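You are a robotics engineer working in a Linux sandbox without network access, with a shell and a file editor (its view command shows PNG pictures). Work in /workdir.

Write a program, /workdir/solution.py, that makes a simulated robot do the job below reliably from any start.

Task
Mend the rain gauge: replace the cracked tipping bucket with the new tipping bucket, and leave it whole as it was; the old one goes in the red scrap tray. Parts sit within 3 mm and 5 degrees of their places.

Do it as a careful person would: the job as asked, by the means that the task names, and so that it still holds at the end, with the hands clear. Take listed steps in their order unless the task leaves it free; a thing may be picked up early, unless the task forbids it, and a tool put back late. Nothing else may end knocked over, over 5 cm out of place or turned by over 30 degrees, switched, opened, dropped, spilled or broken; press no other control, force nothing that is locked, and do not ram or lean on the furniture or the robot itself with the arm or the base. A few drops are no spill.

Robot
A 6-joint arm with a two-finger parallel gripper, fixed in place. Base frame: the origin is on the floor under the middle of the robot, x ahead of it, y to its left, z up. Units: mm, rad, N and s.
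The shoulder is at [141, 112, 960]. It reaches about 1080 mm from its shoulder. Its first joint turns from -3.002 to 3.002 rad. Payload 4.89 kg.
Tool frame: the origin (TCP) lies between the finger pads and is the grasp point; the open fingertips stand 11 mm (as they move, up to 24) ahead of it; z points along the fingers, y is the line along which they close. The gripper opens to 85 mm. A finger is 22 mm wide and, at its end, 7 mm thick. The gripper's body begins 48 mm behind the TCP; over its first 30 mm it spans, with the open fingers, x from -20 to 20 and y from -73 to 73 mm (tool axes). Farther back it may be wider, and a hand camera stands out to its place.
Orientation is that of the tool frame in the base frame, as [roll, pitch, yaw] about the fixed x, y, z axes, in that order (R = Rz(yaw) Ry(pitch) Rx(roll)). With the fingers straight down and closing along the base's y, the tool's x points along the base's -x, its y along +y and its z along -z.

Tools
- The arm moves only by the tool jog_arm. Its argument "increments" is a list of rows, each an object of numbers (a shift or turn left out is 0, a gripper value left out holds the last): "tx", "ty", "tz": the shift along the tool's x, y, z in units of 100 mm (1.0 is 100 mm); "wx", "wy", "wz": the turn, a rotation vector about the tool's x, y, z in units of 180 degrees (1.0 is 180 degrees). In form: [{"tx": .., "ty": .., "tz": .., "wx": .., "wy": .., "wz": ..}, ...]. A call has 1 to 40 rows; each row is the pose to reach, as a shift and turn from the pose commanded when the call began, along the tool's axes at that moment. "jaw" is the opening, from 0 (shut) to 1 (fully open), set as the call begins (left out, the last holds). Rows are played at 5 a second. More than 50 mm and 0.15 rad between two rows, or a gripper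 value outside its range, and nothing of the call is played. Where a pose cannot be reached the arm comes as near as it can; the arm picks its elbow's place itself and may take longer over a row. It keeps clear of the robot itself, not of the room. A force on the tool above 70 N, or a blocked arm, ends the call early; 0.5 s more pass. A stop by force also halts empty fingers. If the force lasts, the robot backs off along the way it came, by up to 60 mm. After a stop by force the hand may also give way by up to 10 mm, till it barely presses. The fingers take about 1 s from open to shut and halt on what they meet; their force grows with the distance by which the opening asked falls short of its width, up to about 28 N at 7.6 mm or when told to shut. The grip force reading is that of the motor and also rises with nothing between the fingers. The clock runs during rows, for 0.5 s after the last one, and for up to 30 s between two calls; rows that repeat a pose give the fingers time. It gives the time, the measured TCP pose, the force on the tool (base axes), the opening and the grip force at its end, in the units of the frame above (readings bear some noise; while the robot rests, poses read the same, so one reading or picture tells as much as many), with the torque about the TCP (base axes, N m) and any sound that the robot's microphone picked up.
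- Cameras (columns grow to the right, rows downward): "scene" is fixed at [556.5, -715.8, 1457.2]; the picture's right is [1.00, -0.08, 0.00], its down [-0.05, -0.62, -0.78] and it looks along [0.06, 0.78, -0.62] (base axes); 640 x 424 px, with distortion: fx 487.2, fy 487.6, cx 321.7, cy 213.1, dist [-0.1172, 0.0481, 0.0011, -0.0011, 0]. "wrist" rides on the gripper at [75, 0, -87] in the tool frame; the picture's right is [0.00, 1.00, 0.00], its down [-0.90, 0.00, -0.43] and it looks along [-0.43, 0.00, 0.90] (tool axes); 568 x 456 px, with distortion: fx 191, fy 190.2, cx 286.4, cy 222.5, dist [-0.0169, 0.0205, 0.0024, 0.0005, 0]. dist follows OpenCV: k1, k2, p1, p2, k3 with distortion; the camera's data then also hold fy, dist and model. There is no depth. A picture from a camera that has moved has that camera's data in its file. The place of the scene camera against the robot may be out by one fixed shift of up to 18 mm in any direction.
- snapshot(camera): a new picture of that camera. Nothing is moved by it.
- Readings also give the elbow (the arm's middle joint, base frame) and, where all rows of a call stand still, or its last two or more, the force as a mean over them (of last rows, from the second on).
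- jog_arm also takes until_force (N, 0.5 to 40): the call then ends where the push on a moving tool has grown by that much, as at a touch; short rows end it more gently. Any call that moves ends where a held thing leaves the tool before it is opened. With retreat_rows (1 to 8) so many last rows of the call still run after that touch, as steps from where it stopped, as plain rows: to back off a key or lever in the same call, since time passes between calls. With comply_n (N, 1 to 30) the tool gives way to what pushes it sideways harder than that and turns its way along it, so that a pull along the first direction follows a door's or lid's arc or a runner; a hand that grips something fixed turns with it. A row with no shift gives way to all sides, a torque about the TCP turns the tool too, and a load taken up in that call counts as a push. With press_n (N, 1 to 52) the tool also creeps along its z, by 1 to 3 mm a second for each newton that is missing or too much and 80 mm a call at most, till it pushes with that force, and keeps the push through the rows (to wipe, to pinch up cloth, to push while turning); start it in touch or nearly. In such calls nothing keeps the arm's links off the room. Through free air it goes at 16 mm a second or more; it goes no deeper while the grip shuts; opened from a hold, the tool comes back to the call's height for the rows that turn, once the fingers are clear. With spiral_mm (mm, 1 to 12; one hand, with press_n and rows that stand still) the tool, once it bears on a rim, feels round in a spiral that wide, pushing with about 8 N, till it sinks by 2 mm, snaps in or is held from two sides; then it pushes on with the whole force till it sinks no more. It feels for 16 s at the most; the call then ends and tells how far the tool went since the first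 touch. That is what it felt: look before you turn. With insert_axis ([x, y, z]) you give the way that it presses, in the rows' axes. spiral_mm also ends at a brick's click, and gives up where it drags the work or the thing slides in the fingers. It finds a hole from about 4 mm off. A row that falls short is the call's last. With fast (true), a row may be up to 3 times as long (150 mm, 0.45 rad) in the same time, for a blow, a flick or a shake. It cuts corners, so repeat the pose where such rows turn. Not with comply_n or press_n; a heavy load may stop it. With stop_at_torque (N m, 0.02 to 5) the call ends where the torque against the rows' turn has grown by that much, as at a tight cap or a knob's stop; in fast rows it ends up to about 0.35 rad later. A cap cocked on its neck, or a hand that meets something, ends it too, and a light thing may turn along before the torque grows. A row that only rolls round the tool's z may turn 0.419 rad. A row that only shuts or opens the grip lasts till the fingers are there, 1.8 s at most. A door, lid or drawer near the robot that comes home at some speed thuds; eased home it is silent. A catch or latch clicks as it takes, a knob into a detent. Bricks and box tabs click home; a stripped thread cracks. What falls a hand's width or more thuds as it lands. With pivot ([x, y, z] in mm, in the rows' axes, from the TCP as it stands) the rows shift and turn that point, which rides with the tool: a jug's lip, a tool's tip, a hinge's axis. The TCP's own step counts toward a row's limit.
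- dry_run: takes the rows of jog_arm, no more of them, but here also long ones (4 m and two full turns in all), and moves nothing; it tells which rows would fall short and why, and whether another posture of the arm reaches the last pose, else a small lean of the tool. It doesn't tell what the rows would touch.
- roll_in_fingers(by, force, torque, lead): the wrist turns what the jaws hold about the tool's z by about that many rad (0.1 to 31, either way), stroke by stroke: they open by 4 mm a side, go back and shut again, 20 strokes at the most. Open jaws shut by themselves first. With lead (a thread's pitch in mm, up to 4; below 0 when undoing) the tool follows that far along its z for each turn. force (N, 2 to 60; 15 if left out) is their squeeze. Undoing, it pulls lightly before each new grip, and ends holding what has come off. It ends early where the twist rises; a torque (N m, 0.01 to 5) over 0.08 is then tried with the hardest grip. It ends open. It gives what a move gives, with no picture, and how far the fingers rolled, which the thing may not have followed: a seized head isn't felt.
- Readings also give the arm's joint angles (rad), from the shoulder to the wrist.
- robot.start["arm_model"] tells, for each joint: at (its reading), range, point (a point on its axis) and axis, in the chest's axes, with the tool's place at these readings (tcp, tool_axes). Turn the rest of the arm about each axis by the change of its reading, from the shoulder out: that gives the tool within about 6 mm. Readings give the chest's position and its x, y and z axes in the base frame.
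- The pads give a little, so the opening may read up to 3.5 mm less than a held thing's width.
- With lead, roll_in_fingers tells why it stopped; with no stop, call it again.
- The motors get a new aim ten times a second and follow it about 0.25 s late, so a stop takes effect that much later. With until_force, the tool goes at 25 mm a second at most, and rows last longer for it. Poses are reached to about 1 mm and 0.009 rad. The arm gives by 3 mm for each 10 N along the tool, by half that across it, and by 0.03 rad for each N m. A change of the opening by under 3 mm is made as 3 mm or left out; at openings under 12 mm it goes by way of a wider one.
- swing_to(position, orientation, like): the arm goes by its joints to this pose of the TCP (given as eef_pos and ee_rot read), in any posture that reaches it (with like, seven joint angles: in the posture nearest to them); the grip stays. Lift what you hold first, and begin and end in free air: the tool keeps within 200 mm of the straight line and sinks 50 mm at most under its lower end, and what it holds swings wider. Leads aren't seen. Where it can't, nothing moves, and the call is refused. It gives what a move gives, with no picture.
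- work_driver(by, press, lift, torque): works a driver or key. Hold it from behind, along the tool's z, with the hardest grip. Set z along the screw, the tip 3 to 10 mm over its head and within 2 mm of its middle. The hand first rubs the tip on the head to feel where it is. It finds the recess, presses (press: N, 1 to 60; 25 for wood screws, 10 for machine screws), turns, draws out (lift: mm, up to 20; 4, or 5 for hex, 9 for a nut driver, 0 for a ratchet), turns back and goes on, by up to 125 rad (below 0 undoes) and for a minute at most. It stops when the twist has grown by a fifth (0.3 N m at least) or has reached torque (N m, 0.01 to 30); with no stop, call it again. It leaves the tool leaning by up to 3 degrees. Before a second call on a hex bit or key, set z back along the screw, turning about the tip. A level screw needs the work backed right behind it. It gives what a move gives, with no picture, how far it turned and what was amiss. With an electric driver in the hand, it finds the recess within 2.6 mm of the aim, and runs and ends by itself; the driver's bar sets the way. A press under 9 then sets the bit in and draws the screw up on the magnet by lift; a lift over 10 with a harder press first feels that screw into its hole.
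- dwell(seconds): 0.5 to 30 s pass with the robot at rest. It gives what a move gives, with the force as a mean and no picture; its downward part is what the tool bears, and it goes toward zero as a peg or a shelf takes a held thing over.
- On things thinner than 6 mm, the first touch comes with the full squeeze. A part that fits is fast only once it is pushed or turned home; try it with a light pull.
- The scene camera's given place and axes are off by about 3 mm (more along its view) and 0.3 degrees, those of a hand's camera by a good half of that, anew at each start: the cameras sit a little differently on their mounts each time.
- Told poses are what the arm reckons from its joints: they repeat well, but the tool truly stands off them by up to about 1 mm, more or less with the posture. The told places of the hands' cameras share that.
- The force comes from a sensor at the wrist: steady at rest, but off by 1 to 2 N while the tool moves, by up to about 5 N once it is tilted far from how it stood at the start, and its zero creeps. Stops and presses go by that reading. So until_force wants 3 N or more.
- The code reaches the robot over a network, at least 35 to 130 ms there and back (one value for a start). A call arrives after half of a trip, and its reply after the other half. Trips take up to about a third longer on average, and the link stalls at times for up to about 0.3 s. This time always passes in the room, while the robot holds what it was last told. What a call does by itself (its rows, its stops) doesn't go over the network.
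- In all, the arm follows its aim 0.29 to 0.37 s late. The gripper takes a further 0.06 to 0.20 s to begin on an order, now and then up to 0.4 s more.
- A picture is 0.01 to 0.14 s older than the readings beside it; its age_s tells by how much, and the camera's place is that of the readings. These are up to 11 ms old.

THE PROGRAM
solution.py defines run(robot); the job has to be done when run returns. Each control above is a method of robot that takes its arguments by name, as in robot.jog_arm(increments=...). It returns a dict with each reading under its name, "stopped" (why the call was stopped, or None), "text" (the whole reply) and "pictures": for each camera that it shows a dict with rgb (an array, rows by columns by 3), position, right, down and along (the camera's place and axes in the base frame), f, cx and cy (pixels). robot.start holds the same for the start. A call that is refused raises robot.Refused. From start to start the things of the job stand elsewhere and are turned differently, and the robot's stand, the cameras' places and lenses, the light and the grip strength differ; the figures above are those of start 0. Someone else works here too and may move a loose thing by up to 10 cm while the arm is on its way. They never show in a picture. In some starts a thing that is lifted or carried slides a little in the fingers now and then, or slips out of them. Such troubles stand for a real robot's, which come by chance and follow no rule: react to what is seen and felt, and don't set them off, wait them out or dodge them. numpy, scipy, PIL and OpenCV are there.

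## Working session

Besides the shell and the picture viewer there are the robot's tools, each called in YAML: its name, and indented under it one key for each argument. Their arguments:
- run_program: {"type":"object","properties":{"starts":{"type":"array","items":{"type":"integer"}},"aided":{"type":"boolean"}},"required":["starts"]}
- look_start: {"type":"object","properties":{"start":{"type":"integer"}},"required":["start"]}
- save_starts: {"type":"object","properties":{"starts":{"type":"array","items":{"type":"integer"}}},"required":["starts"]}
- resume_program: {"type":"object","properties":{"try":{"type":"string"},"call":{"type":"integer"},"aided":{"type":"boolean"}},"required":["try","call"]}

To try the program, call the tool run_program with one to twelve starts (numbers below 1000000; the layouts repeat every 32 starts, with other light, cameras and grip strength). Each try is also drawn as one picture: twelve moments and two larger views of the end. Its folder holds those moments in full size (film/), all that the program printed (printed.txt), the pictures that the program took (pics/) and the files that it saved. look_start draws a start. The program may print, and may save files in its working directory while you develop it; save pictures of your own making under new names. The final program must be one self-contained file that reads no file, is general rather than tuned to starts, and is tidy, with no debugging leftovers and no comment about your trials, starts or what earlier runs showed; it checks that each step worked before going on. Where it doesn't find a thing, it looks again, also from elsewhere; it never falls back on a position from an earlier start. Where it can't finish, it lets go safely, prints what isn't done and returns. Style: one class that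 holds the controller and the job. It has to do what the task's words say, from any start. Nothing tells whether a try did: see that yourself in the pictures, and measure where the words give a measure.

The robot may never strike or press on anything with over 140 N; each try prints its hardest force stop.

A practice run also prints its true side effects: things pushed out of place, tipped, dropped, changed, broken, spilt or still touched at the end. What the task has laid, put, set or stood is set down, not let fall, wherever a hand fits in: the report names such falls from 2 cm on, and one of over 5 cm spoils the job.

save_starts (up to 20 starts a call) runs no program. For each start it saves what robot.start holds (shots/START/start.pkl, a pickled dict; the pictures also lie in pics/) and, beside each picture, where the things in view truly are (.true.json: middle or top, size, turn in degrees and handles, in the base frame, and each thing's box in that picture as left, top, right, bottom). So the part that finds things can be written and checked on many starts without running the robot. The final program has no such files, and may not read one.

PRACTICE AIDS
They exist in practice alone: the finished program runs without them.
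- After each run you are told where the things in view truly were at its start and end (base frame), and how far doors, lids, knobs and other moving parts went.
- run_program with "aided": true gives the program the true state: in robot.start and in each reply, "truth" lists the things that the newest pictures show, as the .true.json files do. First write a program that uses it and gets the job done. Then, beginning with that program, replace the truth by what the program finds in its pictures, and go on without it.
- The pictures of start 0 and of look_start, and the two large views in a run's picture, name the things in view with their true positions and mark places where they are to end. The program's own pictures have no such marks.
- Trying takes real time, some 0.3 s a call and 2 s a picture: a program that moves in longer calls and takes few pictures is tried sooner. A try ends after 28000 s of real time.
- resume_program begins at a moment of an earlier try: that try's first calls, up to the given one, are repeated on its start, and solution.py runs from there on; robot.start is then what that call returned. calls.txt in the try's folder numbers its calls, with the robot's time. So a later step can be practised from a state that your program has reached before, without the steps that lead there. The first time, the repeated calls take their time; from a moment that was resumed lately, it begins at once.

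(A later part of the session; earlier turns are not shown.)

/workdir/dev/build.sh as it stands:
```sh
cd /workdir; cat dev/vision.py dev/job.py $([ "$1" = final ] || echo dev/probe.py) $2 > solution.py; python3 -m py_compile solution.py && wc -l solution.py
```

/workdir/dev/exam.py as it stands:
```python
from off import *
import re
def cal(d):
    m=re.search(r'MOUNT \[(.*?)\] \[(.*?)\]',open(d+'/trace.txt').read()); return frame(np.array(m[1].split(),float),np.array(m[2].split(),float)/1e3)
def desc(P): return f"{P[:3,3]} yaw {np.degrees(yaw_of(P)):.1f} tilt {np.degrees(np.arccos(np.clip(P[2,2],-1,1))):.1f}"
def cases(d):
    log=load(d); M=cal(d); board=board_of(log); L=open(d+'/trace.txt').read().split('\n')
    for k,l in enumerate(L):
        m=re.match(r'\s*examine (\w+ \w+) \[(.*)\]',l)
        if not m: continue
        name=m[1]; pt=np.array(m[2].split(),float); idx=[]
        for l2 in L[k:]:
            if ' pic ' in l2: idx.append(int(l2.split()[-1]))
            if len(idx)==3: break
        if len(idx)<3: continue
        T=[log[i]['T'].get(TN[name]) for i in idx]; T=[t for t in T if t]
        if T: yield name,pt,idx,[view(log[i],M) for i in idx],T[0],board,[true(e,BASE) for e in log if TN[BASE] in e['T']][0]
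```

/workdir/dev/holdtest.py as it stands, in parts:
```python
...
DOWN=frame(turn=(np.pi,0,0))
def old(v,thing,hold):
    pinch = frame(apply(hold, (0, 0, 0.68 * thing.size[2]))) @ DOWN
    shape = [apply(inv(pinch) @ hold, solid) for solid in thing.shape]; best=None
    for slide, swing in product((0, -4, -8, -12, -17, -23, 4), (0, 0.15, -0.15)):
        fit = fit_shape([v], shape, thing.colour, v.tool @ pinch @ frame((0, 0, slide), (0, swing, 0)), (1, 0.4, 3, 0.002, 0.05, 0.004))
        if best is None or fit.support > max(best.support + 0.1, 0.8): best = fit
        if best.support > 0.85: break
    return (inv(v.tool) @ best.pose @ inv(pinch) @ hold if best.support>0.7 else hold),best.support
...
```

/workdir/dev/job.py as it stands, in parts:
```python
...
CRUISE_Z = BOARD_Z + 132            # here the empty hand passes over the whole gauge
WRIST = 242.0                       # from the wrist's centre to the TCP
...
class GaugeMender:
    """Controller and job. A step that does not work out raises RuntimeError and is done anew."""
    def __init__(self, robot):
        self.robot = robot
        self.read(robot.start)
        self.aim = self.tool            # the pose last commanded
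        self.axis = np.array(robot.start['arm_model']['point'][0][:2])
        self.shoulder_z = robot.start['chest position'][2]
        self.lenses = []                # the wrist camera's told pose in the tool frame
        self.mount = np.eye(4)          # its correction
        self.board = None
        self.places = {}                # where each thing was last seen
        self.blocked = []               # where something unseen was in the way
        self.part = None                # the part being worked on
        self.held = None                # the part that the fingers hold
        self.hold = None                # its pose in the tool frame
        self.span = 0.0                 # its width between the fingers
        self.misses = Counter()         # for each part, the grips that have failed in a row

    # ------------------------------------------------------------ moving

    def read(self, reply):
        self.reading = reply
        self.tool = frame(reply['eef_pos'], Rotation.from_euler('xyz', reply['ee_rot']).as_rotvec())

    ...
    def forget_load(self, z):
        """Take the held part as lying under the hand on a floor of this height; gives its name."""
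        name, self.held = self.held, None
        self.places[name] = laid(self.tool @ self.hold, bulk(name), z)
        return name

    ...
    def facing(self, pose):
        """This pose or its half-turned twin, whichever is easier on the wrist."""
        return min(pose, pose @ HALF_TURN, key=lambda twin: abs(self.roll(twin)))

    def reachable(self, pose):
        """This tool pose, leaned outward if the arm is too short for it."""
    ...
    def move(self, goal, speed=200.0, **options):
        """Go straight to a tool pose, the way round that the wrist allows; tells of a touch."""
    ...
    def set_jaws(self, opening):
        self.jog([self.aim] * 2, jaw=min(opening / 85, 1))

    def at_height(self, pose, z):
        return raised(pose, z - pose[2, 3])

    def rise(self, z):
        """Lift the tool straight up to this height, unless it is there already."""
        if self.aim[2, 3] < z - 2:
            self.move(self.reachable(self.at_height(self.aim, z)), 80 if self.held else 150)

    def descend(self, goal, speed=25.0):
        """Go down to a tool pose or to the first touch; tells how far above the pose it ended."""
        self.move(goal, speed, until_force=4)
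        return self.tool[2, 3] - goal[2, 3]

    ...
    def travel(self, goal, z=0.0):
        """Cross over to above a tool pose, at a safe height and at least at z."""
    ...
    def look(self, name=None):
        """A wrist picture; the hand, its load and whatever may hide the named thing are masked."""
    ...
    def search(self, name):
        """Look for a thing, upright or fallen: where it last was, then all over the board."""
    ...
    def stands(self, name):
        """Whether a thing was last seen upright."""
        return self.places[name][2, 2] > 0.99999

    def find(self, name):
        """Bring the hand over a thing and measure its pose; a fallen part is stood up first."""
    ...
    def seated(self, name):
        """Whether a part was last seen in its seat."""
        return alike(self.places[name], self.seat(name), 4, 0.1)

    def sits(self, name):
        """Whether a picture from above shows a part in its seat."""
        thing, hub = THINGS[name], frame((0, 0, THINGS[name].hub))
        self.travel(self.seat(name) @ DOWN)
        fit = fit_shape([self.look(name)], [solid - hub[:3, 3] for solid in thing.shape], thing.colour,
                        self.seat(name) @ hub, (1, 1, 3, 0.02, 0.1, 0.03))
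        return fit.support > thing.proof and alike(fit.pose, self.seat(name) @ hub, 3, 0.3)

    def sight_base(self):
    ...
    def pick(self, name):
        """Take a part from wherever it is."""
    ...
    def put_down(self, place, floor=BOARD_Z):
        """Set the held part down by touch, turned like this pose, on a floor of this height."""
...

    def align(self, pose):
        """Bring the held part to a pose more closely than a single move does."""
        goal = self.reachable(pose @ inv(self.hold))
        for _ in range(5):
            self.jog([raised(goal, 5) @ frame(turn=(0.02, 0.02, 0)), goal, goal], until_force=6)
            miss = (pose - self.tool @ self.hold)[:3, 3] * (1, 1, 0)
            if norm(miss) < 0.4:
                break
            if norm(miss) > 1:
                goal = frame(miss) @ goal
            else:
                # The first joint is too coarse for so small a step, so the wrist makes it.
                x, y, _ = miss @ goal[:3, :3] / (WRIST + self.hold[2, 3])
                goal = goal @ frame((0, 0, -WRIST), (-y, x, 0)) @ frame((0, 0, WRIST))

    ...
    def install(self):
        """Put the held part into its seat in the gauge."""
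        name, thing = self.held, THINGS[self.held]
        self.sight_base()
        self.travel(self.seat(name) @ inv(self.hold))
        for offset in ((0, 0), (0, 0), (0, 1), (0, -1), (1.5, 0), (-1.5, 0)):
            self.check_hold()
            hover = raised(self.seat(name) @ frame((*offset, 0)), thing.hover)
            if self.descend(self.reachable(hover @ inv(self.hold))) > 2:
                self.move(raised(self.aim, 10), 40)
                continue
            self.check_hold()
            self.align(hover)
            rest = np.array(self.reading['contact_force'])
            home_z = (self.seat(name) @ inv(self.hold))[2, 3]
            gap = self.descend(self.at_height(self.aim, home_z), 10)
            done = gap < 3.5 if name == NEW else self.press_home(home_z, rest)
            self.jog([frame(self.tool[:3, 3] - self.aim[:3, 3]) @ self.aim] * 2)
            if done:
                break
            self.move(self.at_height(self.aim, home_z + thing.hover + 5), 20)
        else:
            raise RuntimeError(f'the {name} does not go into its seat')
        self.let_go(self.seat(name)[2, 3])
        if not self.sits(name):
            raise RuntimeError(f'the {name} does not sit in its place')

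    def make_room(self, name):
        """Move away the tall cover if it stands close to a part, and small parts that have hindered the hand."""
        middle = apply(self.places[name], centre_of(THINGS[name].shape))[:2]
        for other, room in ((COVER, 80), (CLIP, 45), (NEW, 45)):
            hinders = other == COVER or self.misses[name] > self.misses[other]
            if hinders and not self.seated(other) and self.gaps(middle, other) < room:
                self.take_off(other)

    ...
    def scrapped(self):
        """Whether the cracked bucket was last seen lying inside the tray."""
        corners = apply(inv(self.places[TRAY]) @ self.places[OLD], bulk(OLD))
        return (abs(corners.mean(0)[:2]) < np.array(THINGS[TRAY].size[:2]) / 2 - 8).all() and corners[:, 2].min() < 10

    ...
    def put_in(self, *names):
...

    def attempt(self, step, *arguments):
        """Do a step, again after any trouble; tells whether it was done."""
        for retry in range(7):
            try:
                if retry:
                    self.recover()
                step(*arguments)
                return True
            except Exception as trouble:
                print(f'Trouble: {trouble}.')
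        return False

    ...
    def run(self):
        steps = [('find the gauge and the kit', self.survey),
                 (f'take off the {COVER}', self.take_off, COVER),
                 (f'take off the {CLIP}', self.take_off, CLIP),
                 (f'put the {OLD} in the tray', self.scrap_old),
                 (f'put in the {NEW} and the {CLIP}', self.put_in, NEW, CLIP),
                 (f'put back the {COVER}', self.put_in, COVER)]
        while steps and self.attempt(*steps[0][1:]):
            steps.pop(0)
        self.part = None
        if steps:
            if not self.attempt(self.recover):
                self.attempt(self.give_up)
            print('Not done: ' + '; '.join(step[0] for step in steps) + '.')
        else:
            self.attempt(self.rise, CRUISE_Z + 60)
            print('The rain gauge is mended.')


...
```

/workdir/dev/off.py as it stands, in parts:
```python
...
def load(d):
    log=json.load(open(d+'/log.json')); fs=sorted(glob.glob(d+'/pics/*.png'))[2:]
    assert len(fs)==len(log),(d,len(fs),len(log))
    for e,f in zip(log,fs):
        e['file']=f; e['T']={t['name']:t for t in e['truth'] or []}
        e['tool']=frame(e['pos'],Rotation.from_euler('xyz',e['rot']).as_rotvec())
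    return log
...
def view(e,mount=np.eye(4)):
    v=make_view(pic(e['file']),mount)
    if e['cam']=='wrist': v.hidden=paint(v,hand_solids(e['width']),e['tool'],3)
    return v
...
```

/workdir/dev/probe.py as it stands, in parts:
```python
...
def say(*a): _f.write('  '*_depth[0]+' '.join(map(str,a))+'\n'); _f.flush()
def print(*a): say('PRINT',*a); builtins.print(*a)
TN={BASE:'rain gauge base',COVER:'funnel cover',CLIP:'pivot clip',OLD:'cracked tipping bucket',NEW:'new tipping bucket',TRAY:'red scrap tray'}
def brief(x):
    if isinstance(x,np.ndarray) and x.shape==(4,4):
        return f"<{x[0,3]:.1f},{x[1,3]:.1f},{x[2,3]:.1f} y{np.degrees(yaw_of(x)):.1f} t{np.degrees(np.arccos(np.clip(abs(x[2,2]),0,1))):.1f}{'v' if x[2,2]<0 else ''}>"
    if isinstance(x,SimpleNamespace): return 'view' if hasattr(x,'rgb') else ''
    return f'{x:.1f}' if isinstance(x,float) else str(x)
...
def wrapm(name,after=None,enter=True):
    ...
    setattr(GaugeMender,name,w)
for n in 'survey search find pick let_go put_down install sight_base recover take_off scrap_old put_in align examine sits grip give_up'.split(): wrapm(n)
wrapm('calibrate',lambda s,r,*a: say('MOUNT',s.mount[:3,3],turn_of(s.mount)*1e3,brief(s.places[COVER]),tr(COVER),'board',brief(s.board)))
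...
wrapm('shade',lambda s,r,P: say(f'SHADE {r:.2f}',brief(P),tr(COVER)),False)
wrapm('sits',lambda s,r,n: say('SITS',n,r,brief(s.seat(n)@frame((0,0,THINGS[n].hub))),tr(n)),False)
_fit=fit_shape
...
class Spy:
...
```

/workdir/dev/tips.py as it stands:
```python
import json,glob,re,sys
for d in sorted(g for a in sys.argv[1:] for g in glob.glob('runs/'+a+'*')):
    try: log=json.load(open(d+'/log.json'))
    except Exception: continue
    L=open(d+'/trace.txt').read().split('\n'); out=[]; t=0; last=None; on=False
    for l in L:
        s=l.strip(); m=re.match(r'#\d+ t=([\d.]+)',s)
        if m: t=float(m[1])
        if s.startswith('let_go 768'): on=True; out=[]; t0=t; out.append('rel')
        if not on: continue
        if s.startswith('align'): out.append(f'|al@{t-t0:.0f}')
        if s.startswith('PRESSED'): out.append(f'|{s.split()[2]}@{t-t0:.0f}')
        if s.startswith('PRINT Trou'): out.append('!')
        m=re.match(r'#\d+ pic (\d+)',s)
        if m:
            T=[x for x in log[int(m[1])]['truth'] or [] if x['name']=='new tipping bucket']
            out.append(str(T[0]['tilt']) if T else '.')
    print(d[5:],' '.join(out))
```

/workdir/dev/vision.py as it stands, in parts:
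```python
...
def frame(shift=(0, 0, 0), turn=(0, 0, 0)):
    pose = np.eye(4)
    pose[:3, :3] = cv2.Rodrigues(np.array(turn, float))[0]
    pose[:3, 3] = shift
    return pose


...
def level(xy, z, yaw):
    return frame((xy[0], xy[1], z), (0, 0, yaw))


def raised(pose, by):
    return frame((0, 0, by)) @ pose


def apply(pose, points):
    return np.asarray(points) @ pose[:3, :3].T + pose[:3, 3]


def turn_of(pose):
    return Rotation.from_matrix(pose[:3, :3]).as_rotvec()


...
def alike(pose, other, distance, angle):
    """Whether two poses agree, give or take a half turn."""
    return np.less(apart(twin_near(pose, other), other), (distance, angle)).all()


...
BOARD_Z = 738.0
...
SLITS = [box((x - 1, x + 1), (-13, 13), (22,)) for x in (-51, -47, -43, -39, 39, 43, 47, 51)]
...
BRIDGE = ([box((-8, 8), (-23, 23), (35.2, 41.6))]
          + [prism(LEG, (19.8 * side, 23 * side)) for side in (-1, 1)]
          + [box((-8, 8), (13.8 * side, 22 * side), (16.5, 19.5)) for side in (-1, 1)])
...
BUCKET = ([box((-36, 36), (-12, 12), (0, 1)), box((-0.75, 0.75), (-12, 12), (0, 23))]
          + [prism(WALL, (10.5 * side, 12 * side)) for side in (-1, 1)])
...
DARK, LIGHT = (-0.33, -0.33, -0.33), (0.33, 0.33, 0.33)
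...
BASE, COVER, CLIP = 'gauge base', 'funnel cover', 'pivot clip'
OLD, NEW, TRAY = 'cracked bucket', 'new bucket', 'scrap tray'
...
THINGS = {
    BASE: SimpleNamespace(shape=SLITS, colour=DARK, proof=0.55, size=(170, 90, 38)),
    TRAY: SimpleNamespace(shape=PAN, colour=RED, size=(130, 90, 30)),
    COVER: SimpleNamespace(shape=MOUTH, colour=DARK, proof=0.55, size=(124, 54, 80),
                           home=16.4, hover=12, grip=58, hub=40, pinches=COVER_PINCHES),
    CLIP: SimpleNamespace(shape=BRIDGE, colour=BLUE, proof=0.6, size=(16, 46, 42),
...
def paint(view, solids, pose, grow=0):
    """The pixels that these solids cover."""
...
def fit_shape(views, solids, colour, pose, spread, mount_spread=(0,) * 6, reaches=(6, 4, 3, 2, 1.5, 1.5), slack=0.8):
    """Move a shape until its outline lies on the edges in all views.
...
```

```bash
cd /workdir && cp dev/job.py dev/job_v7.py && cp dev/vision.py dev/vision_v7.py && cat > /tmp/rock.py <<'EOF'
from exam import *
import sys
from multiprocessing import Pool
hub=frame((0,0,8))
def rock(v,seat,spread,**k):
    fs=[fit_shape([v],[s-hub[:3,3] for s in BUCKET],DARK,seat@hub@frame(turn=(0,a,0)),spread,**k) for a in (0,-0.15,0.15)]
    f=max(fs,key=lambda f:f.support); return f.support,abs(np.degrees(turn_of(inv(seat)@f.pose)[1])),norm((inv(seat@hub)@f.pose)[:3,3])
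def one(d):
    out=[]
    try: log=load(d); M=cal(d); L=[l.strip() for l in open(d+'/trace.txt')]; k0=[k for k,l in enumerate(L) if l.startswith('let_go 768')][-1]
    except Exception: return out
    m=re.search(r'<(\S+?),(\S+?),(\S+) y(\S+)',[l for l in L[k0:] if l.startswith('SITS')][0])
    seat=level((float(m[1]),float(m[2])),768,np.radians(float(m[4]))); base=raised(seat,-30)
    clip=False
    for l in L[k0:]:
        if l.startswith('let_go 760'): clip=True
        if l.startswith('align') and clip: break
        if ' pic ' in l and clip:
            e=log[int(l.split()[-1])]; T=e['T'].get(TN[NEW]); v=view(e,M); c=(inv(seat)@v.camera)[:3,3]
            if not T or abs(abs(c[1])-110)>8 or abs(c[0]-75)>10 or c[2]<170: continue
            v.hidden|=paint(v,BRIDGE,raised(base,22),2)
            slits=paint(v,SLITS,base,2); v.rgb[slits]=cv2.morphologyEx(v.rgb,cv2.MORPH_CLOSE,np.ones((7,7)))[slits]
            out.append((T['tilt'],*rock(v,seat,(1,1,3,0.02,0.1,0.03)),*rock(v,seat,(0.7,0.7,0.7,0.005,0.1,0.01),reaches=(3,2,1.5,1.5)))); break
    return out
R=np.array(sum(Pool(2).map(one,sorted(g for a in sys.argv[1:] for g in glob.glob('runs/'+a+'*'))),[]))
lv=R[R[:,0]<3]; print(len(lv),'level: min',lv.min(0),'max',lv.max(0),'mean',lv.mean(0)); print(R[R[:,0]>=3])
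EOF
OMP_NUM_THREADS=1 PYTHONPATH=$PYTHONPATH:dev python3 /tmp/rock.py 022 023 025 026 027 028
```

```text
52 level: min [0.   0.79 0.08 0.09 0.79 0.   0.06] max [1.   0.99 1.96 1.24 0.99 1.58 0.72] mean [0.31 0.94 0.55 0.67 0.94 0.45 0.37]
[[ 9.    0.85  5.3   1.39  0.63  7.81  0.3 ]
 [ 9.    0.87  5.5   1.24  0.61  7.66  0.36]
 [ 8.    0.89  5.35  2.06  0.83  8.24  0.73]
 [ 9.    0.99  7.51  0.76  0.97  7.58  0.63]
 [ 8.    0.97  7.67  0.7   0.96  8.29  0.26]
 [ 9.    0.97  8.11  0.81  0.94  7.48  0.58]
 [ 8.    0.96  6.66  0.88  0.96  7.13  0.64]
 [ 8.    0.84 10.47  0.79  0.58  6.72  0.3 ]]
```

```bash
cd /workdir && python3 - <<'EOF'
s=open('dev/job.py').read()
def rep(a,b):
    global s
    assert s.count(a)==1,a
    s=s.replace(a,b)
rep('''    def sits(self, name):
        """Whether a picture from above shows a part in its seat."""
        thing, hub = THINGS[name], frame((0, 0, THINGS[name].hub))
        self.travel(self.seat(name) @ DOWN)
        fit = fit_shape([self.look(name)], [solid - hub[:3, 3] for solid in thing.shape], thing.colour,
                        self.seat(name) @ hub, (1, 1, 3, 0.02, 0.1, 0.03))
        return fit.support > thing.proof and alike(fit.pose, self.seat(name) @ hub, 3, 0.3)
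''','''    def sits(self, name, station=(0, 0, 0), swings=(0,), angle=0.3):
        """Whether a picture from a station over the gauge shows a part in its seat, to within an angle."""
        thing, hub = THINGS[name], frame((0, 0, THINGS[name].hub))
        self.travel(self.seat(name) @ frame(station) @ DOWN)
        view, home, shape = self.look(name), self.seat(name) @ hub, [solid - hub[:3, 3] for solid in thing.shape]
        best = max((fit_shape([view], shape, thing.colour, home @ frame(turn=(0, swing, 0)), (1, 1, 3, 0.02, 0.1, 0.03))
                    for swing in swings), key=lambda fit: fit.support)
        return best.support > thing.proof and alike(best.pose, home, 3, angle)
''')
rep('''        for slide, swing in product((0, -4, -8, -12, -17, -23, 4), (0, 0.15, -0.15)):
            guess = view.tool @ pinch @ frame((0, 0, slide), (0, swing, 0))
            fit = fit_shape([view], shape, thing.colour, guess, (1, 0.4, 3, 0.002, 0.05, 0.004))
''','''        for swing, slide in product((0, 0.15, -0.15), (0, -4, -8, -12, -17, -23, -30, -37, 4)):
            guess = view.tool @ pinch @ frame((0, 0, slide), (0, swing, 0))
            fit = fit_shape([view], shape, thing.colour, guess, (0.4, 0.4, 8, 0.002, 0.05 if swing else 0.005, 0.004))
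''')
rep('''    def align(self, pose):
        """Bring the held part to a pose more closely than a single move does."""
        goal = self.reachable(pose @ inv(self.hold))
''','''    def align(self, pose, hold):
        """Bring a frame that rides with the tool to a pose, more closely than a single move does."""
        goal = self.reachable(pose @ inv(hold))
''')
rep("miss = (pose - self.tool @ self.hold)[:3, 3] * (1, 1, 0)","miss = (pose - self.tool @ hold)[:3, 3] * (1, 1, 0)")
rep("(WRIST + self.hold[2, 3])","(WRIST + hold[2, 3])")
rep("self.align(hover)","self.align(hover, self.hold)")
rep('''    def make_room(self, name):''','''    def level_bucket(self):
        """Rock the new bucket level if it has tipped on its pins; tells whether it is seen to be level."""
        tips = frame((0, 0, 19.2)) @ DOWN       # between the fingertips, 60 mm apart
        side = np.copysign(110, apply(inv(self.seat(NEW)), (*self.axis, 0))[1])
        for offset in (0, 0, 0.7, -0.7, 0, 0.7, -0.7, None):
            # Its tilt shows only from the side.
            if self.sits(NEW, (-40, side, 0), (0, 0.15, -0.15), 0.06):
                return True
            if offset is None:
                return False
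            # One fingertip comes down on either of its slopes, astride the clip.
            hover, side = self.facing(self.seat(NEW) @ frame((offset, 0, 17), (0, 0, np.pi / 2))), -side
            self.travel(hover @ inv(tips))
            self.set_jaws(60)
            if self.descend(self.reachable(hover @ inv(tips))) < 2:
                self.align(hover, tips)
                self.move(raised(self.aim, -14), 5, until_force=3)
                self.move(raised(self.aim, 4), 5)
            self.rise(CRUISE_Z)
            self.set_jaws(85)

    def make_room(self, name):''')
rep('''    def attempt(self, step, *arguments):''','''    def close_gauge(self):
        if not self.seated(COVER):
            self.levelled = self.level_bucket()
        self.put_in(COVER)

    def attempt(self, step, *arguments):''')
rep("(f'put back the {COVER}', self.put_in, COVER)]","(f'put back the {COVER}', self.close_gauge)]")
rep("print('The rain gauge is mended.')","print('The rain gauge is mended.' if self.levelled else f'Not done: set the {NEW} level.')")
rep('''        self.misses = Counter()         # for each part, the grips that have failed in a row
''','''        self.misses = Counter()         # for each part, the grips that have failed in a row
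        self.levelled = False           # whether the new bucket was last seen level in its seat
''')
open('dev/job.py','w').write(s)
p=open('dev/probe.py').read()
p=p.replace("sits grip give_up","sits grip give_up level_bucket").replace("wrapm('sits',lambda s,r,n: say('SITS',n,r,","wrapm('sits',lambda s,r,n,*a: say('SIDE' if a else 'SITS',n,r,")
open('dev/probe.py','w').write(p)
EOF
cat > dev/x_tip.py <<'EOF'


# practice: tip the new bucket on purpose before it is checked, several times over
_level=GaugeMender.level_bucket
def level_bucket(g):
    seat=g.seat(NEW)
    if not getattr(g,'tested',0):
        g.tested=1
        for end in (1,-1,1,-1):
            g.set_jaws(0); goal=g.reachable(seat@frame((39*end,0,21.5))@DOWN); g.travel(goal); g.descend(goal); g.rise(CRUISE_Z); g.set_jaws(85)
            say('TIPPED'); r=_level(g); say('LEVELLED',r)
    return _level(g)
GaugeMender.level_bucket=level_bucket
EOF
sh dev/build.sh dev dev/x_tip.py; awk 'length>120' dev/job.py dev/vision.py
```

```text
1275 solution.py
```

run_program:
  starts: [243,244,245,246,247,248,249,250,251,252,253,254]
  aided: true

```text
start 243: the program ran to its end; ended at 453 s after 238 calls; force stops 0; side effects: none; picture: runs/031_start243/film.png
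truly, at the start (base frame, mm): rain gauge base middle [470.0, 799.0, 757.0], turned -131.0 degrees; new tipping bucket middle [468.0, 628.0, 749.0], turned 150.0 degrees; funnel cover middle [470.0, 799.0, 794.0], turned -131.0 degrees; scrap top [424.0, 460.0, 742.0], turned -107.0 degrees; blue plug middle [474.0, 250.0, 736.0], turned 0.0 degrees; red plug middle [513.0, 222.0, 736.0], turned 0.0 degrees; yellow plug middle [552.0, 250.0, 736.0], turned 0.0 degrees; green plug middle [591.0, 220.0, 735.0], turned 0.0 degrees; red scrap tray middle [424.0, 460.0, 753.0], turned -107.0 degrees; logger switch middle [677.0, -10.0, 815.0], slid to 0.0 (shut 0.0, open 22.0)
truly, at the end (base frame, mm): rain gauge base middle [470.0, 799.0, 757.0], turned -131.0 degrees; funnel cover middle [470.0, 799.0, 794.0], turned -131.0 degrees; cracked tipping bucket middle [424.0, 460.0, 753.0], turned -108.0 degrees; scrap top [424.0, 460.0, 742.0], turned -107.0 degrees; grey kit board middle [398.0, 725.0, 734.0], turned -90.0 degrees; leaflet middle [714.0, 702.0, 863.0], turned -90.0 degrees; red scrap tray middle [424.0, 460.0, 753.0], turned -107.0 degrees; thumb nut middle [568.0, 1170.0, 737.0], turned -90.0 degrees; shield roof middle [495.0, 1198.0, 738.0], turned -90.0 degrees
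truly, parts that move: logger switch slides from 0 (shut) to 22 (open) mm: 0 at the start, 0 to 0 on the way, 0 at the end
The rain gauge is mended.

start 244: the program ran to its end; ended at 458 s after 241 calls; force stops 0; side effects: none; picture: runs/031_start244/film.png
truly, at the start (base frame, mm): rain gauge base middle [810.0, -397.0, 757.0], turned 162.0 degrees; new tipping bucket middle [572.0, -342.0, 749.0], turned 96.0 degrees; funnel cover middle [810.0, -397.0, 794.0], turned 162.0 degrees; scrap top [712.0, -553.0, 742.0], turned 109.0 degrees
truly, at the end (base frame, mm): rain gauge base middle [810.0, -397.0, 757.0], turned 162.0 degrees; funnel cover middle [810.0, -397.0, 794.0], turned 163.0 degrees; cracked tipping bucket middle [712.0, -553.0, 753.0], turned 108.0 degrees; scrap top [712.0, -553.0, 742.0], turned 109.0 degrees; grey kit board middle [801.0, -454.0, 734.0], turned 179.0 degrees; red scrap tray middle [712.0, -553.0, 753.0], turned 109.0 degrees; leaflet middle [793.0, -758.0, 863.0], turned -180.0 degrees
The rain gauge is mended.

start 245: the program ran to its end; ended at 449 s after 238 calls; force stops 0; side effects: none; picture: runs/031_start245/film.png
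truly, at the start (base frame, mm): rain gauge base middle [360.0, 825.0, 757.0], turned -44.0 degrees; new tipping bucket middle [263.0, 611.0, 749.0], turned -105.0 degrees; funnel cover middle [360.0, 825.0, 794.0], turned -44.0 degrees; scrap top [384.0, 521.0, 742.0], turned 28.0 degrees
truly, at the end (base frame, mm): rain gauge base middle [359.0, 825.0, 757.0], turned -44.0 degrees; funnel cover middle [359.0, 825.0, 794.0], turned -44.0 degrees; cracked tipping bucket middle [384.0, 521.0, 753.0], turned -150.0 degrees; scrap top [384.0, 521.0, 742.0], turned 28.0 degrees; grey kit board middle [394.0, 772.0, 734.0], turned -90.0 degrees; red scrap tray middle [384.0, 521.0, 753.0], turned 28.0 degrees; leaflet middle [721.0, 763.0, 863.0], turned -95.0 degrees
The rain gauge is mended.

start 246: the program ran to its end; ended at 447 s after 239 calls; force stops 0; side effects: none; picture: runs/031_start246/film.png
truly, at the start (base frame, mm): rain gauge base middle [305.0, 656.0, 757.0], turned -103.0 degrees; new tipping bucket middle [253.0, 451.0, 749.0], turned -146.0 degrees; funnel cover middle [305.0, 656.0, 794.0], turned -103.0 degrees; scrap top [505.0, 600.0, 742.0], turned -62.0 degrees
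truly, at the end (base frame, mm): rain gauge base middle [305.0, 656.0, 757.0], turned -103.0 degrees; funnel cover middle [305.0, 656.0, 794.0], turned -103.0 degrees; cracked tipping bucket middle [503.0, 601.0, 753.0], turned -60.0 degrees; scrap top [505.0, 600.0, 742.0], turned -62.0 degrees; grey kit board middle [398.0, 675.0, 734.0], turned -90.0 degrees; red scrap tray middle [505.0, 600.0, 753.0], turned -62.0 degrees; leaflet middle [713.0, 690.0, 863.0], turned -88.0 degrees
The rain gauge is mended.

start 247: the program ran to its end; ended at 458 s after 241 calls; force stops 0; side effects: none; picture: runs/031_start247/film.png
truly, at the start (base frame, mm): rain gauge base middle [705.0, -494.0, 757.0], turned 153.0 degrees; new tipping bucket middle [522.0, -344.0, 749.0], turned 138.0 degrees; funnel cover middle [705.0, -494.0, 794.0], turned 153.0 degrees; scrap top [465.0, -538.0, 742.0], turned 180.0 degrees
truly, at the end (base frame, mm): rain gauge base middle [705.0, -494.0, 757.0], turned 153.0 degrees; funnel cover middle [705.0, -494.0, 794.0], turned 153.0 degrees; cracked tipping bucket middle [466.0, -538.0, 753.0], turned -180.0 degrees; scrap top [465.0, -538.0, 742.0], turned -180.0 degrees; grey kit board middle [725.0, -448.0, 734.0], turned -180.0 degrees; leaflet middle [767.0, -770.0, 863.0], turned 177.0 degrees; red scrap tray middle [465.0, -538.0, 753.0], turned -180.0 degrees
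The rain gauge is mended.

start 248: the program ran to its end; ended at 461 s after 241 calls; force stops 0; side effects: none; picture: runs/031_start248/film.png
truly, at the start (base frame, mm): rain gauge base middle [727.0, -492.0, 757.0], turned 128.0 degrees; new tipping bucket middle [459.0, -370.0, 749.0], turned -118.0 degrees; funnel cover middle [727.0, -492.0, 794.0], turned 128.0 degrees; scrap top [446.0, -510.0, 742.0], turned 47.0 degrees; blue plug middle [200.0, -574.0, 736.0], turned -90.0 degrees; red scrap tray middle [446.0, -510.0, 753.0], turned 47.0 degrees; red plug middle [172.0, -613.0, 736.0], turned -90.0 degrees; yellow plug middle [200.0, -652.0, 736.0], turned -90.0 degrees; green plug middle [170.0, -691.0, 735.0], turned -90.0 degrees
truly, at the end (base frame, mm): rain gauge base middle [727.0, -492.0, 757.0], turned 128.0 degrees; funnel cover middle [727.0, -492.0, 794.0], turned 128.0 degrees; cracked tipping bucket middle [447.0, -510.0, 753.0], turned 48.0 degrees; scrap top [446.0, -510.0, 742.0], turned 47.0 degrees; grey kit board middle [675.0, -498.0, 734.0], turned 180.0 degrees; red scrap tray middle [446.0, -510.0, 753.0], turned 47.0 degrees; leaflet middle [684.0, -815.0, 863.0], turned -177.0 degrees
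The rain gauge is mended.

start 249: the program ran to its end; ended at 452 s after 235 calls; force stops 0; side effects: none; picture: runs/031_start249/film.png
truly, at the start (base frame, mm): rain gauge base middle [455.0, 704.0, 757.0], turned -90.0 degrees; new tipping bucket middle [256.0, 434.0, 749.0], turned -168.0 degrees; funnel cover middle [455.0, 704.0, 794.0], turned -90.0 degrees; scrap top [482.0, 405.0, 742.0], turned -90.0 degrees; red scrap tray middle [482.0, 405.0, 753.0], turned -90.0 degrees; grey kit board middle [391.0, 665.0, 734.0], turned -90.0 degrees; blue plug middle [474.0, 200.0, 736.0], turned 0.0 degrees; yellow plug middle [552.0, 200.0, 736.0], turned 0.0 degrees; red plug middle [513.0, 172.0, 736.0], turned 0.0 degrees
truly, at the end (base frame, mm): rain gauge base middle [455.0, 704.0, 757.0], turned -90.0 degrees; funnel cover middle [455.0, 704.0, 794.0], turned -90.0 degrees; cracked tipping bucket middle [483.0, 406.0, 753.0], turned -90.0 degrees; scrap top [482.0, 405.0, 742.0], turned -90.0 degrees; grey kit board middle [391.0, 665.0, 734.0], turned -90.0 degrees; leaflet middle [718.0, 739.0, 863.0], turned -85.0 degrees; red scrap tray middle [482.0, 405.0, 753.0], turned -90.0 degrees
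The rain gauge is mended.

start 250: the program ran to its end; ended at 568 s after 288 calls; force stops 0; side effects: none; picture: runs/031_start250/film.png
truly, at the start (base frame, mm): rain gauge base middle [357.0, 767.0, 757.0], turned -51.0 degrees; new tipping bucket middle [350.0, 539.0, 749.0], turned -132.0 degrees; funnel cover middle [357.0, 767.0, 794.0], turned -51.0 degrees; scrap top [488.0, 511.0, 742.0], turned -90.0 degrees; red scrap tray middle [488.0, 511.0, 753.0], turned -90.0 degrees; blue plug middle [474.0, 300.0, 736.0], turned 0.0 degrees; yellow plug middle [552.0, 300.0, 736.0], turned 0.0 degrees; red plug middle [513.0, 272.0, 736.0], turned 0.0 degrees; grey kit board middle [397.0, 770.0, 734.0], turned -90.0 degrees; green plug middle [591.0, 270.0, 735.0], turned 0.0 degrees
truly, at the end (base frame, mm): rain gauge base middle [357.0, 767.0, 757.0], turned -51.0 degrees; funnel cover middle [357.0, 767.0, 794.0], turned -51.0 degrees; cracked tipping bucket middle [488.0, 511.0, 753.0], turned -90.0 degrees; scrap top [488.0, 511.0, 742.0], turned -90.0 degrees; grey kit board middle [397.0, 770.0, 734.0], turned -90.0 degrees; red scrap tray middle [488.0, 511.0, 753.0], turned -90.0 degrees; leaflet middle [720.0, 824.0, 863.0], turned -94.0 degrees
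Trouble: the funnel cover slipped out of the fingers.
Trouble: the funnel cover slipped out of the fingers.
The rain gauge is mended.

start 251: the program ran to its end; ended at 521 s after 259 calls; force stops 0; side effects: none; picture: runs/031_start251/film.png
truly, at the start (base frame, mm): rain gauge base middle [406.0, 824.0, 757.0], turned -111.0 degrees; new tipping bucket middle [491.0, 676.0, 749.0], turned 28.0 degrees; funnel cover middle [406.0, 824.0, 794.0], turned -111.0 degrees; scrap top [450.0, 539.0, 742.0], turned 117.0 degrees
truly, at the end (base frame, mm): rain gauge base middle [406.0, 824.0, 757.0], turned -111.0 degrees; funnel cover middle [406.0, 824.0, 794.0], turned -112.0 degrees; cracked tipping bucket middle [449.0, 539.0, 753.0], turned -60.0 degrees; scrap top [450.0, 539.0, 742.0], turned 117.0 degrees; grey kit board middle [398.0, 725.0, 734.0], turned -90.0 degrees; red scrap tray middle [450.0, 539.0, 753.0], turned 117.0 degrees; leaflet middle [719.0, 675.0, 863.0], turned -97.0 degrees; thumb nut middle [568.0, 1170.0, 737.0], turned -90.0 degrees; shield roof middle [495.0, 1198.0, 738.0], turned -90.0 degrees
Trouble: the funnel cover slipped out of the fingers.
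The rain gauge is mended.

start 252: the program ran to its end; ended at 473 s after 241 calls; force stops 0; side effects: none; picture: runs/031_start252/film.png
truly, at the start (base frame, mm): rain gauge base middle [397.0, 839.0, 757.0], turned -70.0 degrees; new tipping bucket middle [294.0, 678.0, 749.0], turned 134.0 degrees; funnel cover middle [397.0, 839.0, 794.0], turned -70.0 degrees; scrap top [487.0, 628.0, 742.0], turned -20.0 degrees; red plug middle [513.0, 272.0, 736.0], turned 0.0 degrees; blue plug middle [474.0, 300.0, 736.0], turned 0.0 degrees; yellow plug middle [552.0, 300.0, 736.0], turned 0.0 degrees; green plug middle [591.0, 270.0, 735.0], turned 0.0 degrees; logger switch middle [677.0, 40.0, 815.0], slid to 0.0 (shut 0.0, open 22.0)
truly, at the end (base frame, mm): rain gauge base middle [397.0, 840.0, 757.0], turned -70.0 degrees; funnel cover middle [397.0, 840.0, 794.0], turned -70.0 degrees; grey kit board middle [397.0, 750.0, 734.0], turned -90.0 degrees; red scrap tray middle [487.0, 628.0, 753.0], turned -20.0 degrees; leaflet middle [705.0, 748.0, 863.0], turned -87.0 degrees
truly, parts that move: logger switch slides from 0 (shut) to 22 (open) mm: 0 at the start, 0 to 0 on the way, 0 at the end
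The rain gauge is mended.

start 253: the program ran to its end; ended at 436 s after 235 calls; force stops 0; side effects: none; picture: runs/031_start253/film.png
truly, at the start (base frame, mm): rain gauge base middle [742.0, -581.0, 757.0], turned -177.0 degrees; new tipping bucket middle [679.0, -455.0, 749.0], turned -26.0 degrees; funnel cover middle [742.0, -581.0, 794.0], turned -177.0 degrees; scrap top [565.0, -638.0, 742.0], turned 180.0 degrees
truly, at the end (base frame, mm): rain gauge base middle [742.0, -581.0, 757.0], turned -177.0 degrees; funnel cover middle [742.0, -581.0, 794.0], turned -177.0 degrees; cracked tipping bucket middle [566.0, -638.0, 753.0], turned -180.0 degrees; scrap top [565.0, -638.0, 742.0], turned -180.0 degrees; grey kit board middle [825.0, -548.0, 734.0], turned -180.0 degrees; red scrap tray middle [565.0, -638.0, 753.0], turned -180.0 degrees; leaflet middle [736.0, -856.0, 863.0], turned 180.0 degrees; blue plug middle [350.0, -624.0, 736.0], turned -90.0 degrees
The rain gauge is mended.

start 254: the program ran to its end; ended at 429 s after 244 calls; force stops 0; side effects: none; picture: runs/031_start254/film.png
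truly, at the start (base frame, mm): rain gauge base middle [645.0, -514.0, 757.0], turned -151.0 degrees; new tipping bucket middle [446.0, -427.0, 749.0], turned 17.0 degrees; funnel cover middle [645.0, -514.0, 794.0], turned -151.0 degrees; scrap top [465.0, -538.0, 742.0], turned 180.0 degrees; red scrap tray middle [465.0, -538.0, 753.0], turned 180.0 degrees; blue plug middle [250.0, -524.0, 736.0], turned -90.0 degrees; red plug middle [222.0, -563.0, 736.0], turned -90.0 degrees; yellow plug middle [250.0, -602.0, 736.0], turned -90.0 degrees; green plug middle [220.0, -641.0, 735.0], turned -90.0 degrees
truly, at the end (base frame, mm): rain gauge base middle [645.0, -514.0, 757.0], turned -151.0 degrees; funnel cover middle [645.0, -514.0, 794.0], turned -151.0 degrees; cracked tipping bucket middle [466.0, -537.0, 753.0], turned -180.0 degrees; scrap top [465.0, -538.0, 742.0], turned 180.0 degrees; grey kit board middle [725.0, -448.0, 734.0], turned -180.0 degrees; red scrap tray middle [465.0, -538.0, 753.0], turned 180.0 degrees; leaflet middle [787.0, -753.0, 863.0], turned -178.0 degrees; blue plug middle [250.0, -524.0, 736.0], turned -90.0 degrees; yellow plug middle [250.0, -602.0, 736.0], turned -90.0 degrees
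The rain gauge is mended.
```

```bash
cd /workdir && for d in runs/031_*; do echo -n "${d:9} "; grep -E '^ *(SIDE|TIPPED|LEVELLED)' $d/trace.txt | awk '/TIPPED/{printf "| "} /SIDE/{printf "%s%s ", substr($4,1,1), $NF} /LEVELLED/{printf "= "} END{print ""}'; done; python3 dev/tips.py 031 | sed -E 's/( [0-9]+)\1+/\1../g' | cut -c1-200; python3 dev/audit.py 031 | cut -c1-260
```

```text
start243 | Ft9 Tt1 = | Ft8 Tt1 = | Ft9 Tt1 = | Ft8 Tt1 = Tt1 
start244 | Ft9 Tt1 = | Ft8 Tt0 = | Ft9 Tt1 = | Ft8 Tt0 = Tt0 
start245 | Ft9 Tt1 = | Ft9 Tt0 = | Ft9 Tt0 = | Ft9 Tt0 = Tt0 
start246 | Ft9 Tt1 = | Ft8 Tt0 = | Ft9 Tt1 = | Ft8 Tt1 = Tt1 
start247 | Ft9 Tt1 = | Ft8 Tt2 = | Ft9 Tt1 = | Ft8 Tt1 = Tt1 
start248 | Ft9 Tt1 = | Ft8 Tt1 = | Ft9 Tt1 = | Ft8 Tt1 = Tt1 
start249 | Ft9 Tt1 = | Ft8 Tt0 = | Ft9 Tt1 = | Ft8 Tt0 = Tt0 
start250 | Ft8 Tt0 = | Ft9 Tt0 = | Ft8 Tt0 = | Ft9 Tt0 = Tt0 
start251 | Ft9 Tt0 = | Ft8 Tt1 = | Ft9 Tt0 = | Ft8 Tt0 = Tt0 
start252 | Ft9 Tt0 = | Ft8 Tt0 = | Ft9 Tt1 = | Ft8 Tt0 = Tt0 
start253 | Ft9 Tt1 = | Ft8 Tt0 = | Ft9 Tt1 = | Ft8 Tt0 = Tt0 
start254 | Ft9 Tt0 = | Ft8 Tt0 = | Ft9 Tt0 = | Ft8 Tt1 = Tt1 
031_start243 rel 0.. |al@36 |clip@44 0 9 |al@79 1 8 |al@120 1 9 |al@160 1 8 |al@201 1.. |al@247 |cover@260 1
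031_start244 rel 0.. |al@37 |clip@48 0 9 |al@83 1 8 |al@123 0 9 |al@167 1 8 |al@210 0.. |al@258 |cover@271 0
031_start245 rel 0.. |al@39 |clip@45 0 9 |al@79 1 9 |al@124 0 9 |al@166 0 9 |al@206 0.. |al@252 |cover@266 1
031_start246 rel 0.. |al@36 |clip@43 0 9 |al@77 1 8 |al@118 0 9 |al@162 1 8 |al@202 1.. |al@248 |cover@259 1
031_start247 rel 9.. |al@37 |clip@46 9.. |al@82 1 8 |al@123 2 9 |al@166 1 8 |al@210 1.. |al@259 |cover@270 1
031_start248 rel 0.. |al@39 |clip@51 0 9 |al@86 1 8 |al@127 1 9 |al@172 1 8 |al@213 1.. |al@255 |cover@268 1
031_start249 rel 0.. |al@38 |clip@49 0 9 |al@85 1 8 |al@125 0 9 |al@167 1 8 |al@208 0.. |al@250 |cover@262 0
031_start250 rel 0.. |al@43 |clip@55 0 8 |al@90 0 9 |al@131 0 8 |al@176 0 9 |al@219 0.. |al@268 |cover@284 0
031_start251 rel 0.. |al@40 |clip@50 0 9 |al@86 0 8 |al@128 1 9 |al@170 0 8 |al@214 0.. |al@265 |cover@280 1
031_start252 rel 0.. |al@39 |clip@50 0 9 |al@84 0 8 |al@126 0 9 |al@174 1 8 |al@220 0.. |al@268 |cover@279 0
031_start253 rel 0.. |al@34 |clip@43 0 9 |al@77 1 8 |al@118 0 9 |al@162 1 8 |al@203 0.. |al@248 |cover@260 0
031_start254 rel 0.. |al@36 |clip@44 0 9 |al@77 0 8 |al@117 0 9 |al@157 0 8 |al@197 1.. |al@243 |cover@259 1
031_start243 T:768-791,t0,e1.3 T:760-802,t0,e0.1 T:754-834,t0,e0.1 F21 | weak new bucket 0.62
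031_start244 T:768-791,t0,e0.7 T:760-802,t0,e0.7 T:754-834,t0,e0.7 F20 | 
031_start245 T:768-791,t0,e0.2 T:760-802,t0,e0.2 T:754-834,t0,e0.2 F17 | 
031_start246 T:768-791,t0,e0.6 T:760-802,t0,e0.6 T:754-834,t0,e0.6 F20 | none scrap tray
031_start247 T:762-796,t9,e2.3 T:760-802,t0,e0.8 T:754-834,t0,e0.8 F16 | 
031_start248 T:768-791,t0,e0.6 T:760-802,t0,e0.6 T:754-834,t0,e0.6 F21 | hold? new bucket 0.66
031_start249 T:768-791,t0,e0.9 T:760-802,t0,e0.7 T:754-834,t0,e0.7 F20 | 
031_start250 T:768-791,t0,e0.3 T:760-802,t0,e0.3 T:754-834,t0,e0.3 F20 | !!funnel cover slipped out of the; !!funnel cover slipped out of the
031_start251 T:768-791,t0,e0.2 T:760-802,t0,e0.2 T:754-834,t0,e0.2 F19 | !!funnel cover slipped out of the
031_start252 T:768-791,t0,e0.5 T:760-802,t0,e1.2 T:754-834,t0,e1.2 F16 | 
031_start253 T:768-791,t0,e0.8 T:760-802,t0,e0.8 T:754-834,t0,e0.8 F16 | 
031_start254 T:768-791,t0,e1.4 T:760-802,t0,e0.7 T:754-834,t0,e0.7 F24 | 
```

```bash
cd /workdir
ls runs/031_start252; python3 - <<'EOF'
import glob,re,json
from collections import Counter
C=Counter(); n=0
for d in sorted(g for a in '015 017 024 025 026 027 028 031'.split() for g in glob.glob('runs/'+a+'*')):
    try: P=open(d+'/printed.txt').read()
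    except Exception: continue
    n+=1
    for l in P.split('\n'):
        if 'Trouble' in l: C[l]+=1
    if 'cracked bucket slipped' in P:
        try: L=[l.strip() for l in open(d+'/trace.txt')]
        except Exception: print(d,'no trace'); continue
        k=[i for i,l in enumerate(L) if 'cracked bucket slipped' in l][0]
        print(d,L[k-1][:70],'| next:',[l[:60] for l in L[k:] if l.startswith(('pick','put_in'))][:1],[l[-70:] for l in L[k:] if l.startswith('EXAMINED')][:1])
print(n,C)
log=json.load(open('runs/031_start252/log.json'))
print([t for e in log for t in e['truth'] or [] if t['name'].startswith('cracked')][-1])
EOF
cat dev/drop.py
```

```text
calls.txt
film
film.png
log.json
pics
printed.txt
solution.py
trace.txt
runs/026_start223 #59 t=124.7 <622.3,-512.9,835.0 y109.1 t0.2v> e=[155.46  77.89   0.06] | next: ['pick cracked bucket'] ['38.0 y97.7 t0.0> TRUE [658.0, -495.0, 749.0] z[738.0, 761.0] y-83.0 t0']
76 Counter({'Trouble: the way to the new bucket is blocked.': 14, 'Trouble: the pivot clip is nowhere to be seen.': 10, 'Trouble: the pivot clip slipped out of the fingers.': 7, 'Trouble: the funnel cover slipped out of the fingers.': 7, 'Trouble: the fingers missed the funnel cover.': 5, 'Trouble: the new bucket is no longer where it was.': 4, 'Trouble: the views of the gauge disagree.': 3, 'Trouble: the new bucket slipped out of the fingers.': 2, 'Trouble: the gauge is nowhere to be seen.': 1, 'Trouble: the way to the funnel cover is blocked.': 1, 'Trouble: the new bucket cannot be made out in the fingers.': 1, 'Trouble: the funnel cover is no longer where it was.': 1, 'Trouble: the cracked bucket slipped out of the fingers.': 1})
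{'name': 'cracked tipping bucket', 'centre': [488.0, 629.0, 753.0], 'size': [72.0, 37.0, 23.0], 'yaw': 162.0, 'tilt': 0, 'foot_top_z': [742.0, 765.0]}


# ---- recovery test: let one part fall on purpose
import zlib
_plan={}
def _setup(robot):
    rng=np.random.default_rng(zlib.crc32(robot.start['pictures']['wrist']['rgb'].tobytes())+SALT)
    _plan.update(rng=rng,which=CASES[rng.integers(len(CASES))],picks=0,done=False)
_pick=GaugeMender.pick
def pick(s,name):
    _pick(s,name); _plan['picks']+=1
    if _plan['done'] or _plan['picks']!=_plan['which']: return
    _plan['done']=True; rng=_plan['rng']
    goal=(s.free_place(name) if _plan['picks']<3 else s.places[TRAY] if name==OLD else s.seat(name))@inv(s.hold)
    near=rng.random()<NEAR
    f=rng.uniform(0,1); d=norm(goal[:2,3]-s.aim[:2,3]); way=np.r_[(goal[:2,3]-s.aim[:2,3])/d,0]
    if near: f=min(1,rng.uniform(*RANGE[name])/d); f=f if _plan['picks']<4 and not (name==OLD and rng.random()<.5) else 1-f
    z=s.safe_height(goal); s.rise(z)
    A=s.aim; yaw=yaw_of(A)+f*wrap(yaw_of(goal)-yaw_of(A))
    P=level(A[:2,3]+f*(goal[:2,3]-A[:2,3]),z,yaw)@DOWN
    tilt=rng.uniform(-1,1)*TILT[name]
    s.move(s.reachable(P@frame(turn=(0,tilt,0))),90)
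    say('DROP',_plan['picks'],name,f'f={f:.2f} tilt={tilt:.2f}',brief(s.tool),'rel base',(inv(s.places[BASE])@s.tool)[:3,3])
    builtins.print('DROP',_plan['picks'],name,(inv(s.places[BASE])@s.tool)[:3,3].round())
    s.forget_load(BOARD_Z)
    s.jog([frame(way*k)@s.aim for k in (0,4,12,14,14)],jaw=(s.span+(18 if name in (OLD,NEW) else 12))/85)
    raise RuntimeError('test drop')
GaugeMender.pick=pick
def run(robot):
    _setup(robot); GaugeMender(Spy(robot)).run()
```

```bash
cd /workdir && cat > dev/x_fall.py <<'EOF'


def run(robot):
    g=GaugeMender(Spy(robot)); g.attempt(g.survey); g.attempt(g.take_off,COVER); g.attempt(g.take_off,CLIP)
    g.pick(OLD); g.travel(g.find(TRAY)@inv(g.hold)); g.move(g.at_height(g.aim,742+56+g.hold[2,3]),50)
    g.forget_load(742); g.set_jaws(45); g.rise(CRUISE_Z); g.search(OLD)
    again=g.places[BASE][1,3]>0
    print('picked again' if again else 'left there',g.scrapped(),g.stands(OLD),brief(g.places[OLD]))
    if again:
        g.pick(OLD); g.put_down(g.find(TRAY),BOARD_Z+4)
    g.attempt(g.put_in,NEW,CLIP); g.attempt(g.close_gauge); g.rise(CRUISE_Z+60)
EOF
sh dev/build.sh dev dev/x_fall.py
```

```text
1273 solution.py
```

run_program:
  starts: [244,245]
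  aided: true

```text
start 244: the program ran to its end; ended at 298 s after 167 calls; force stops 0; side effects: none; picture: runs/032_start244/film.png
truly, at the start (base frame, mm): rain gauge base middle [810.0, -397.0, 757.0], turned 162.0 degrees; new tipping bucket middle [572.0, -342.0, 749.0], turned 96.0 degrees; funnel cover middle [810.0, -397.0, 794.0], turned 162.0 degrees; scrap top [712.0, -553.0, 742.0], turned 109.0 degrees
truly, at the end (base frame, mm): rain gauge base middle [810.0, -397.0, 757.0], turned 162.0 degrees; funnel cover middle [810.0, -397.0, 794.0], turned 162.0 degrees; cracked tipping bucket middle [711.0, -554.0, 753.0], turned 108.0 degrees; scrap top [712.0, -553.0, 742.0], turned 109.0 degrees; grey kit board middle [801.0, -454.0, 734.0], turned 179.0 degrees; red scrap tray middle [712.0, -553.0, 753.0], turned 109.0 degrees; leaflet middle [793.0, -758.0, 863.0], turned -180.0 degrees
left there True False <712.6,-553.3,744.7 y108.6 t2.3>

start 245: the program crashed; ended at 176 s after 85 calls; force stops 0; side effects: rg worn is still touched; picture: runs/032_start245/film.png
truly, at the start (base frame, mm): rain gauge base middle [360.0, 825.0, 757.0], turned -44.0 degrees; new tipping bucket middle [263.0, 611.0, 749.0], turned -105.0 degrees; funnel cover middle [360.0, 825.0, 794.0], turned -44.0 degrees; scrap top [384.0, 521.0, 742.0], turned 28.0 degrees
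truly, at the end (base frame, mm): rain gauge base middle [360.0, 825.0, 757.0], turned -44.0 degrees; new tipping bucket middle [263.0, 611.0, 749.0], turned -105.0 degrees; pivot clip middle [290.0, 725.0, 759.0], turned -133.0 degrees; funnel cover middle [501.0, 669.0, 778.0], turned -88.0 degrees; cracked tipping bucket middle [397.0, 505.0, 802.0], turned 44.0 degrees; scrap top [384.0, 521.0, 742.0], turned 28.0 degrees; red scrap tray middle [384.0, 521.0, 753.0], turned 28.0 degrees; blue plug middle [474.0, 300.0, 736.0], turned 0.0 degrees; grey kit board middle [394.0, 772.0, 734.0], turned -90.0 degrees; leaflet middle [721.0, 763.0, 863.0], turned -95.0 degrees
picked again True False <395.5,507.5,761.2 y-159.8 t80.9v>
Traceback (most recent call last):
  File "solution.py", line 1272, in run
    g.pick(OLD); g.put_down(g.find(TRAY),BOARD_Z+4)
    ~~~~~~^^^^^
  File "solution.py", line 1226, in w
    try: r=fn(self,*a,**k)
           ~~^^^^^^^^^^^^^
  File "solution.py", line 922, in pick
    thing, pose = THINGS[name], self.find(name)
                                ~~~~~~~~~^^^^^^
  File "solution.py", line 1226, in w
    try: r=fn(self,*a,**k)
           ~~^^^^^^^^^^^^^
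  File "solution.py", line 793, in find
    self.stand_up(name)
    ~~~~~~~~~~~~~^^^^^^
  File "solution.py", line 1023, in stand_up
    self.put_down(place @ frame(turn=(0, turn, 0)) @ inv(axes) @ self.places[name])
    ~~~~~~~~~~~~~^^^^^^^^^^^^^^^^^^^^^^^^^^^^^^^^^^^^^^^^^^^^^^^^^^^^^^^^^^^^^^^^^^
  File "solution.py", line 1226, in w
    try: r=fn(self,*a,**k)
           ~~^^^^^^^^^^^^^
  File "solution.py", line 954, in put_down
    raise RuntimeError(f'something is in the way of the {self.held}')
RuntimeError: something is in the way of the cracked bucket
```

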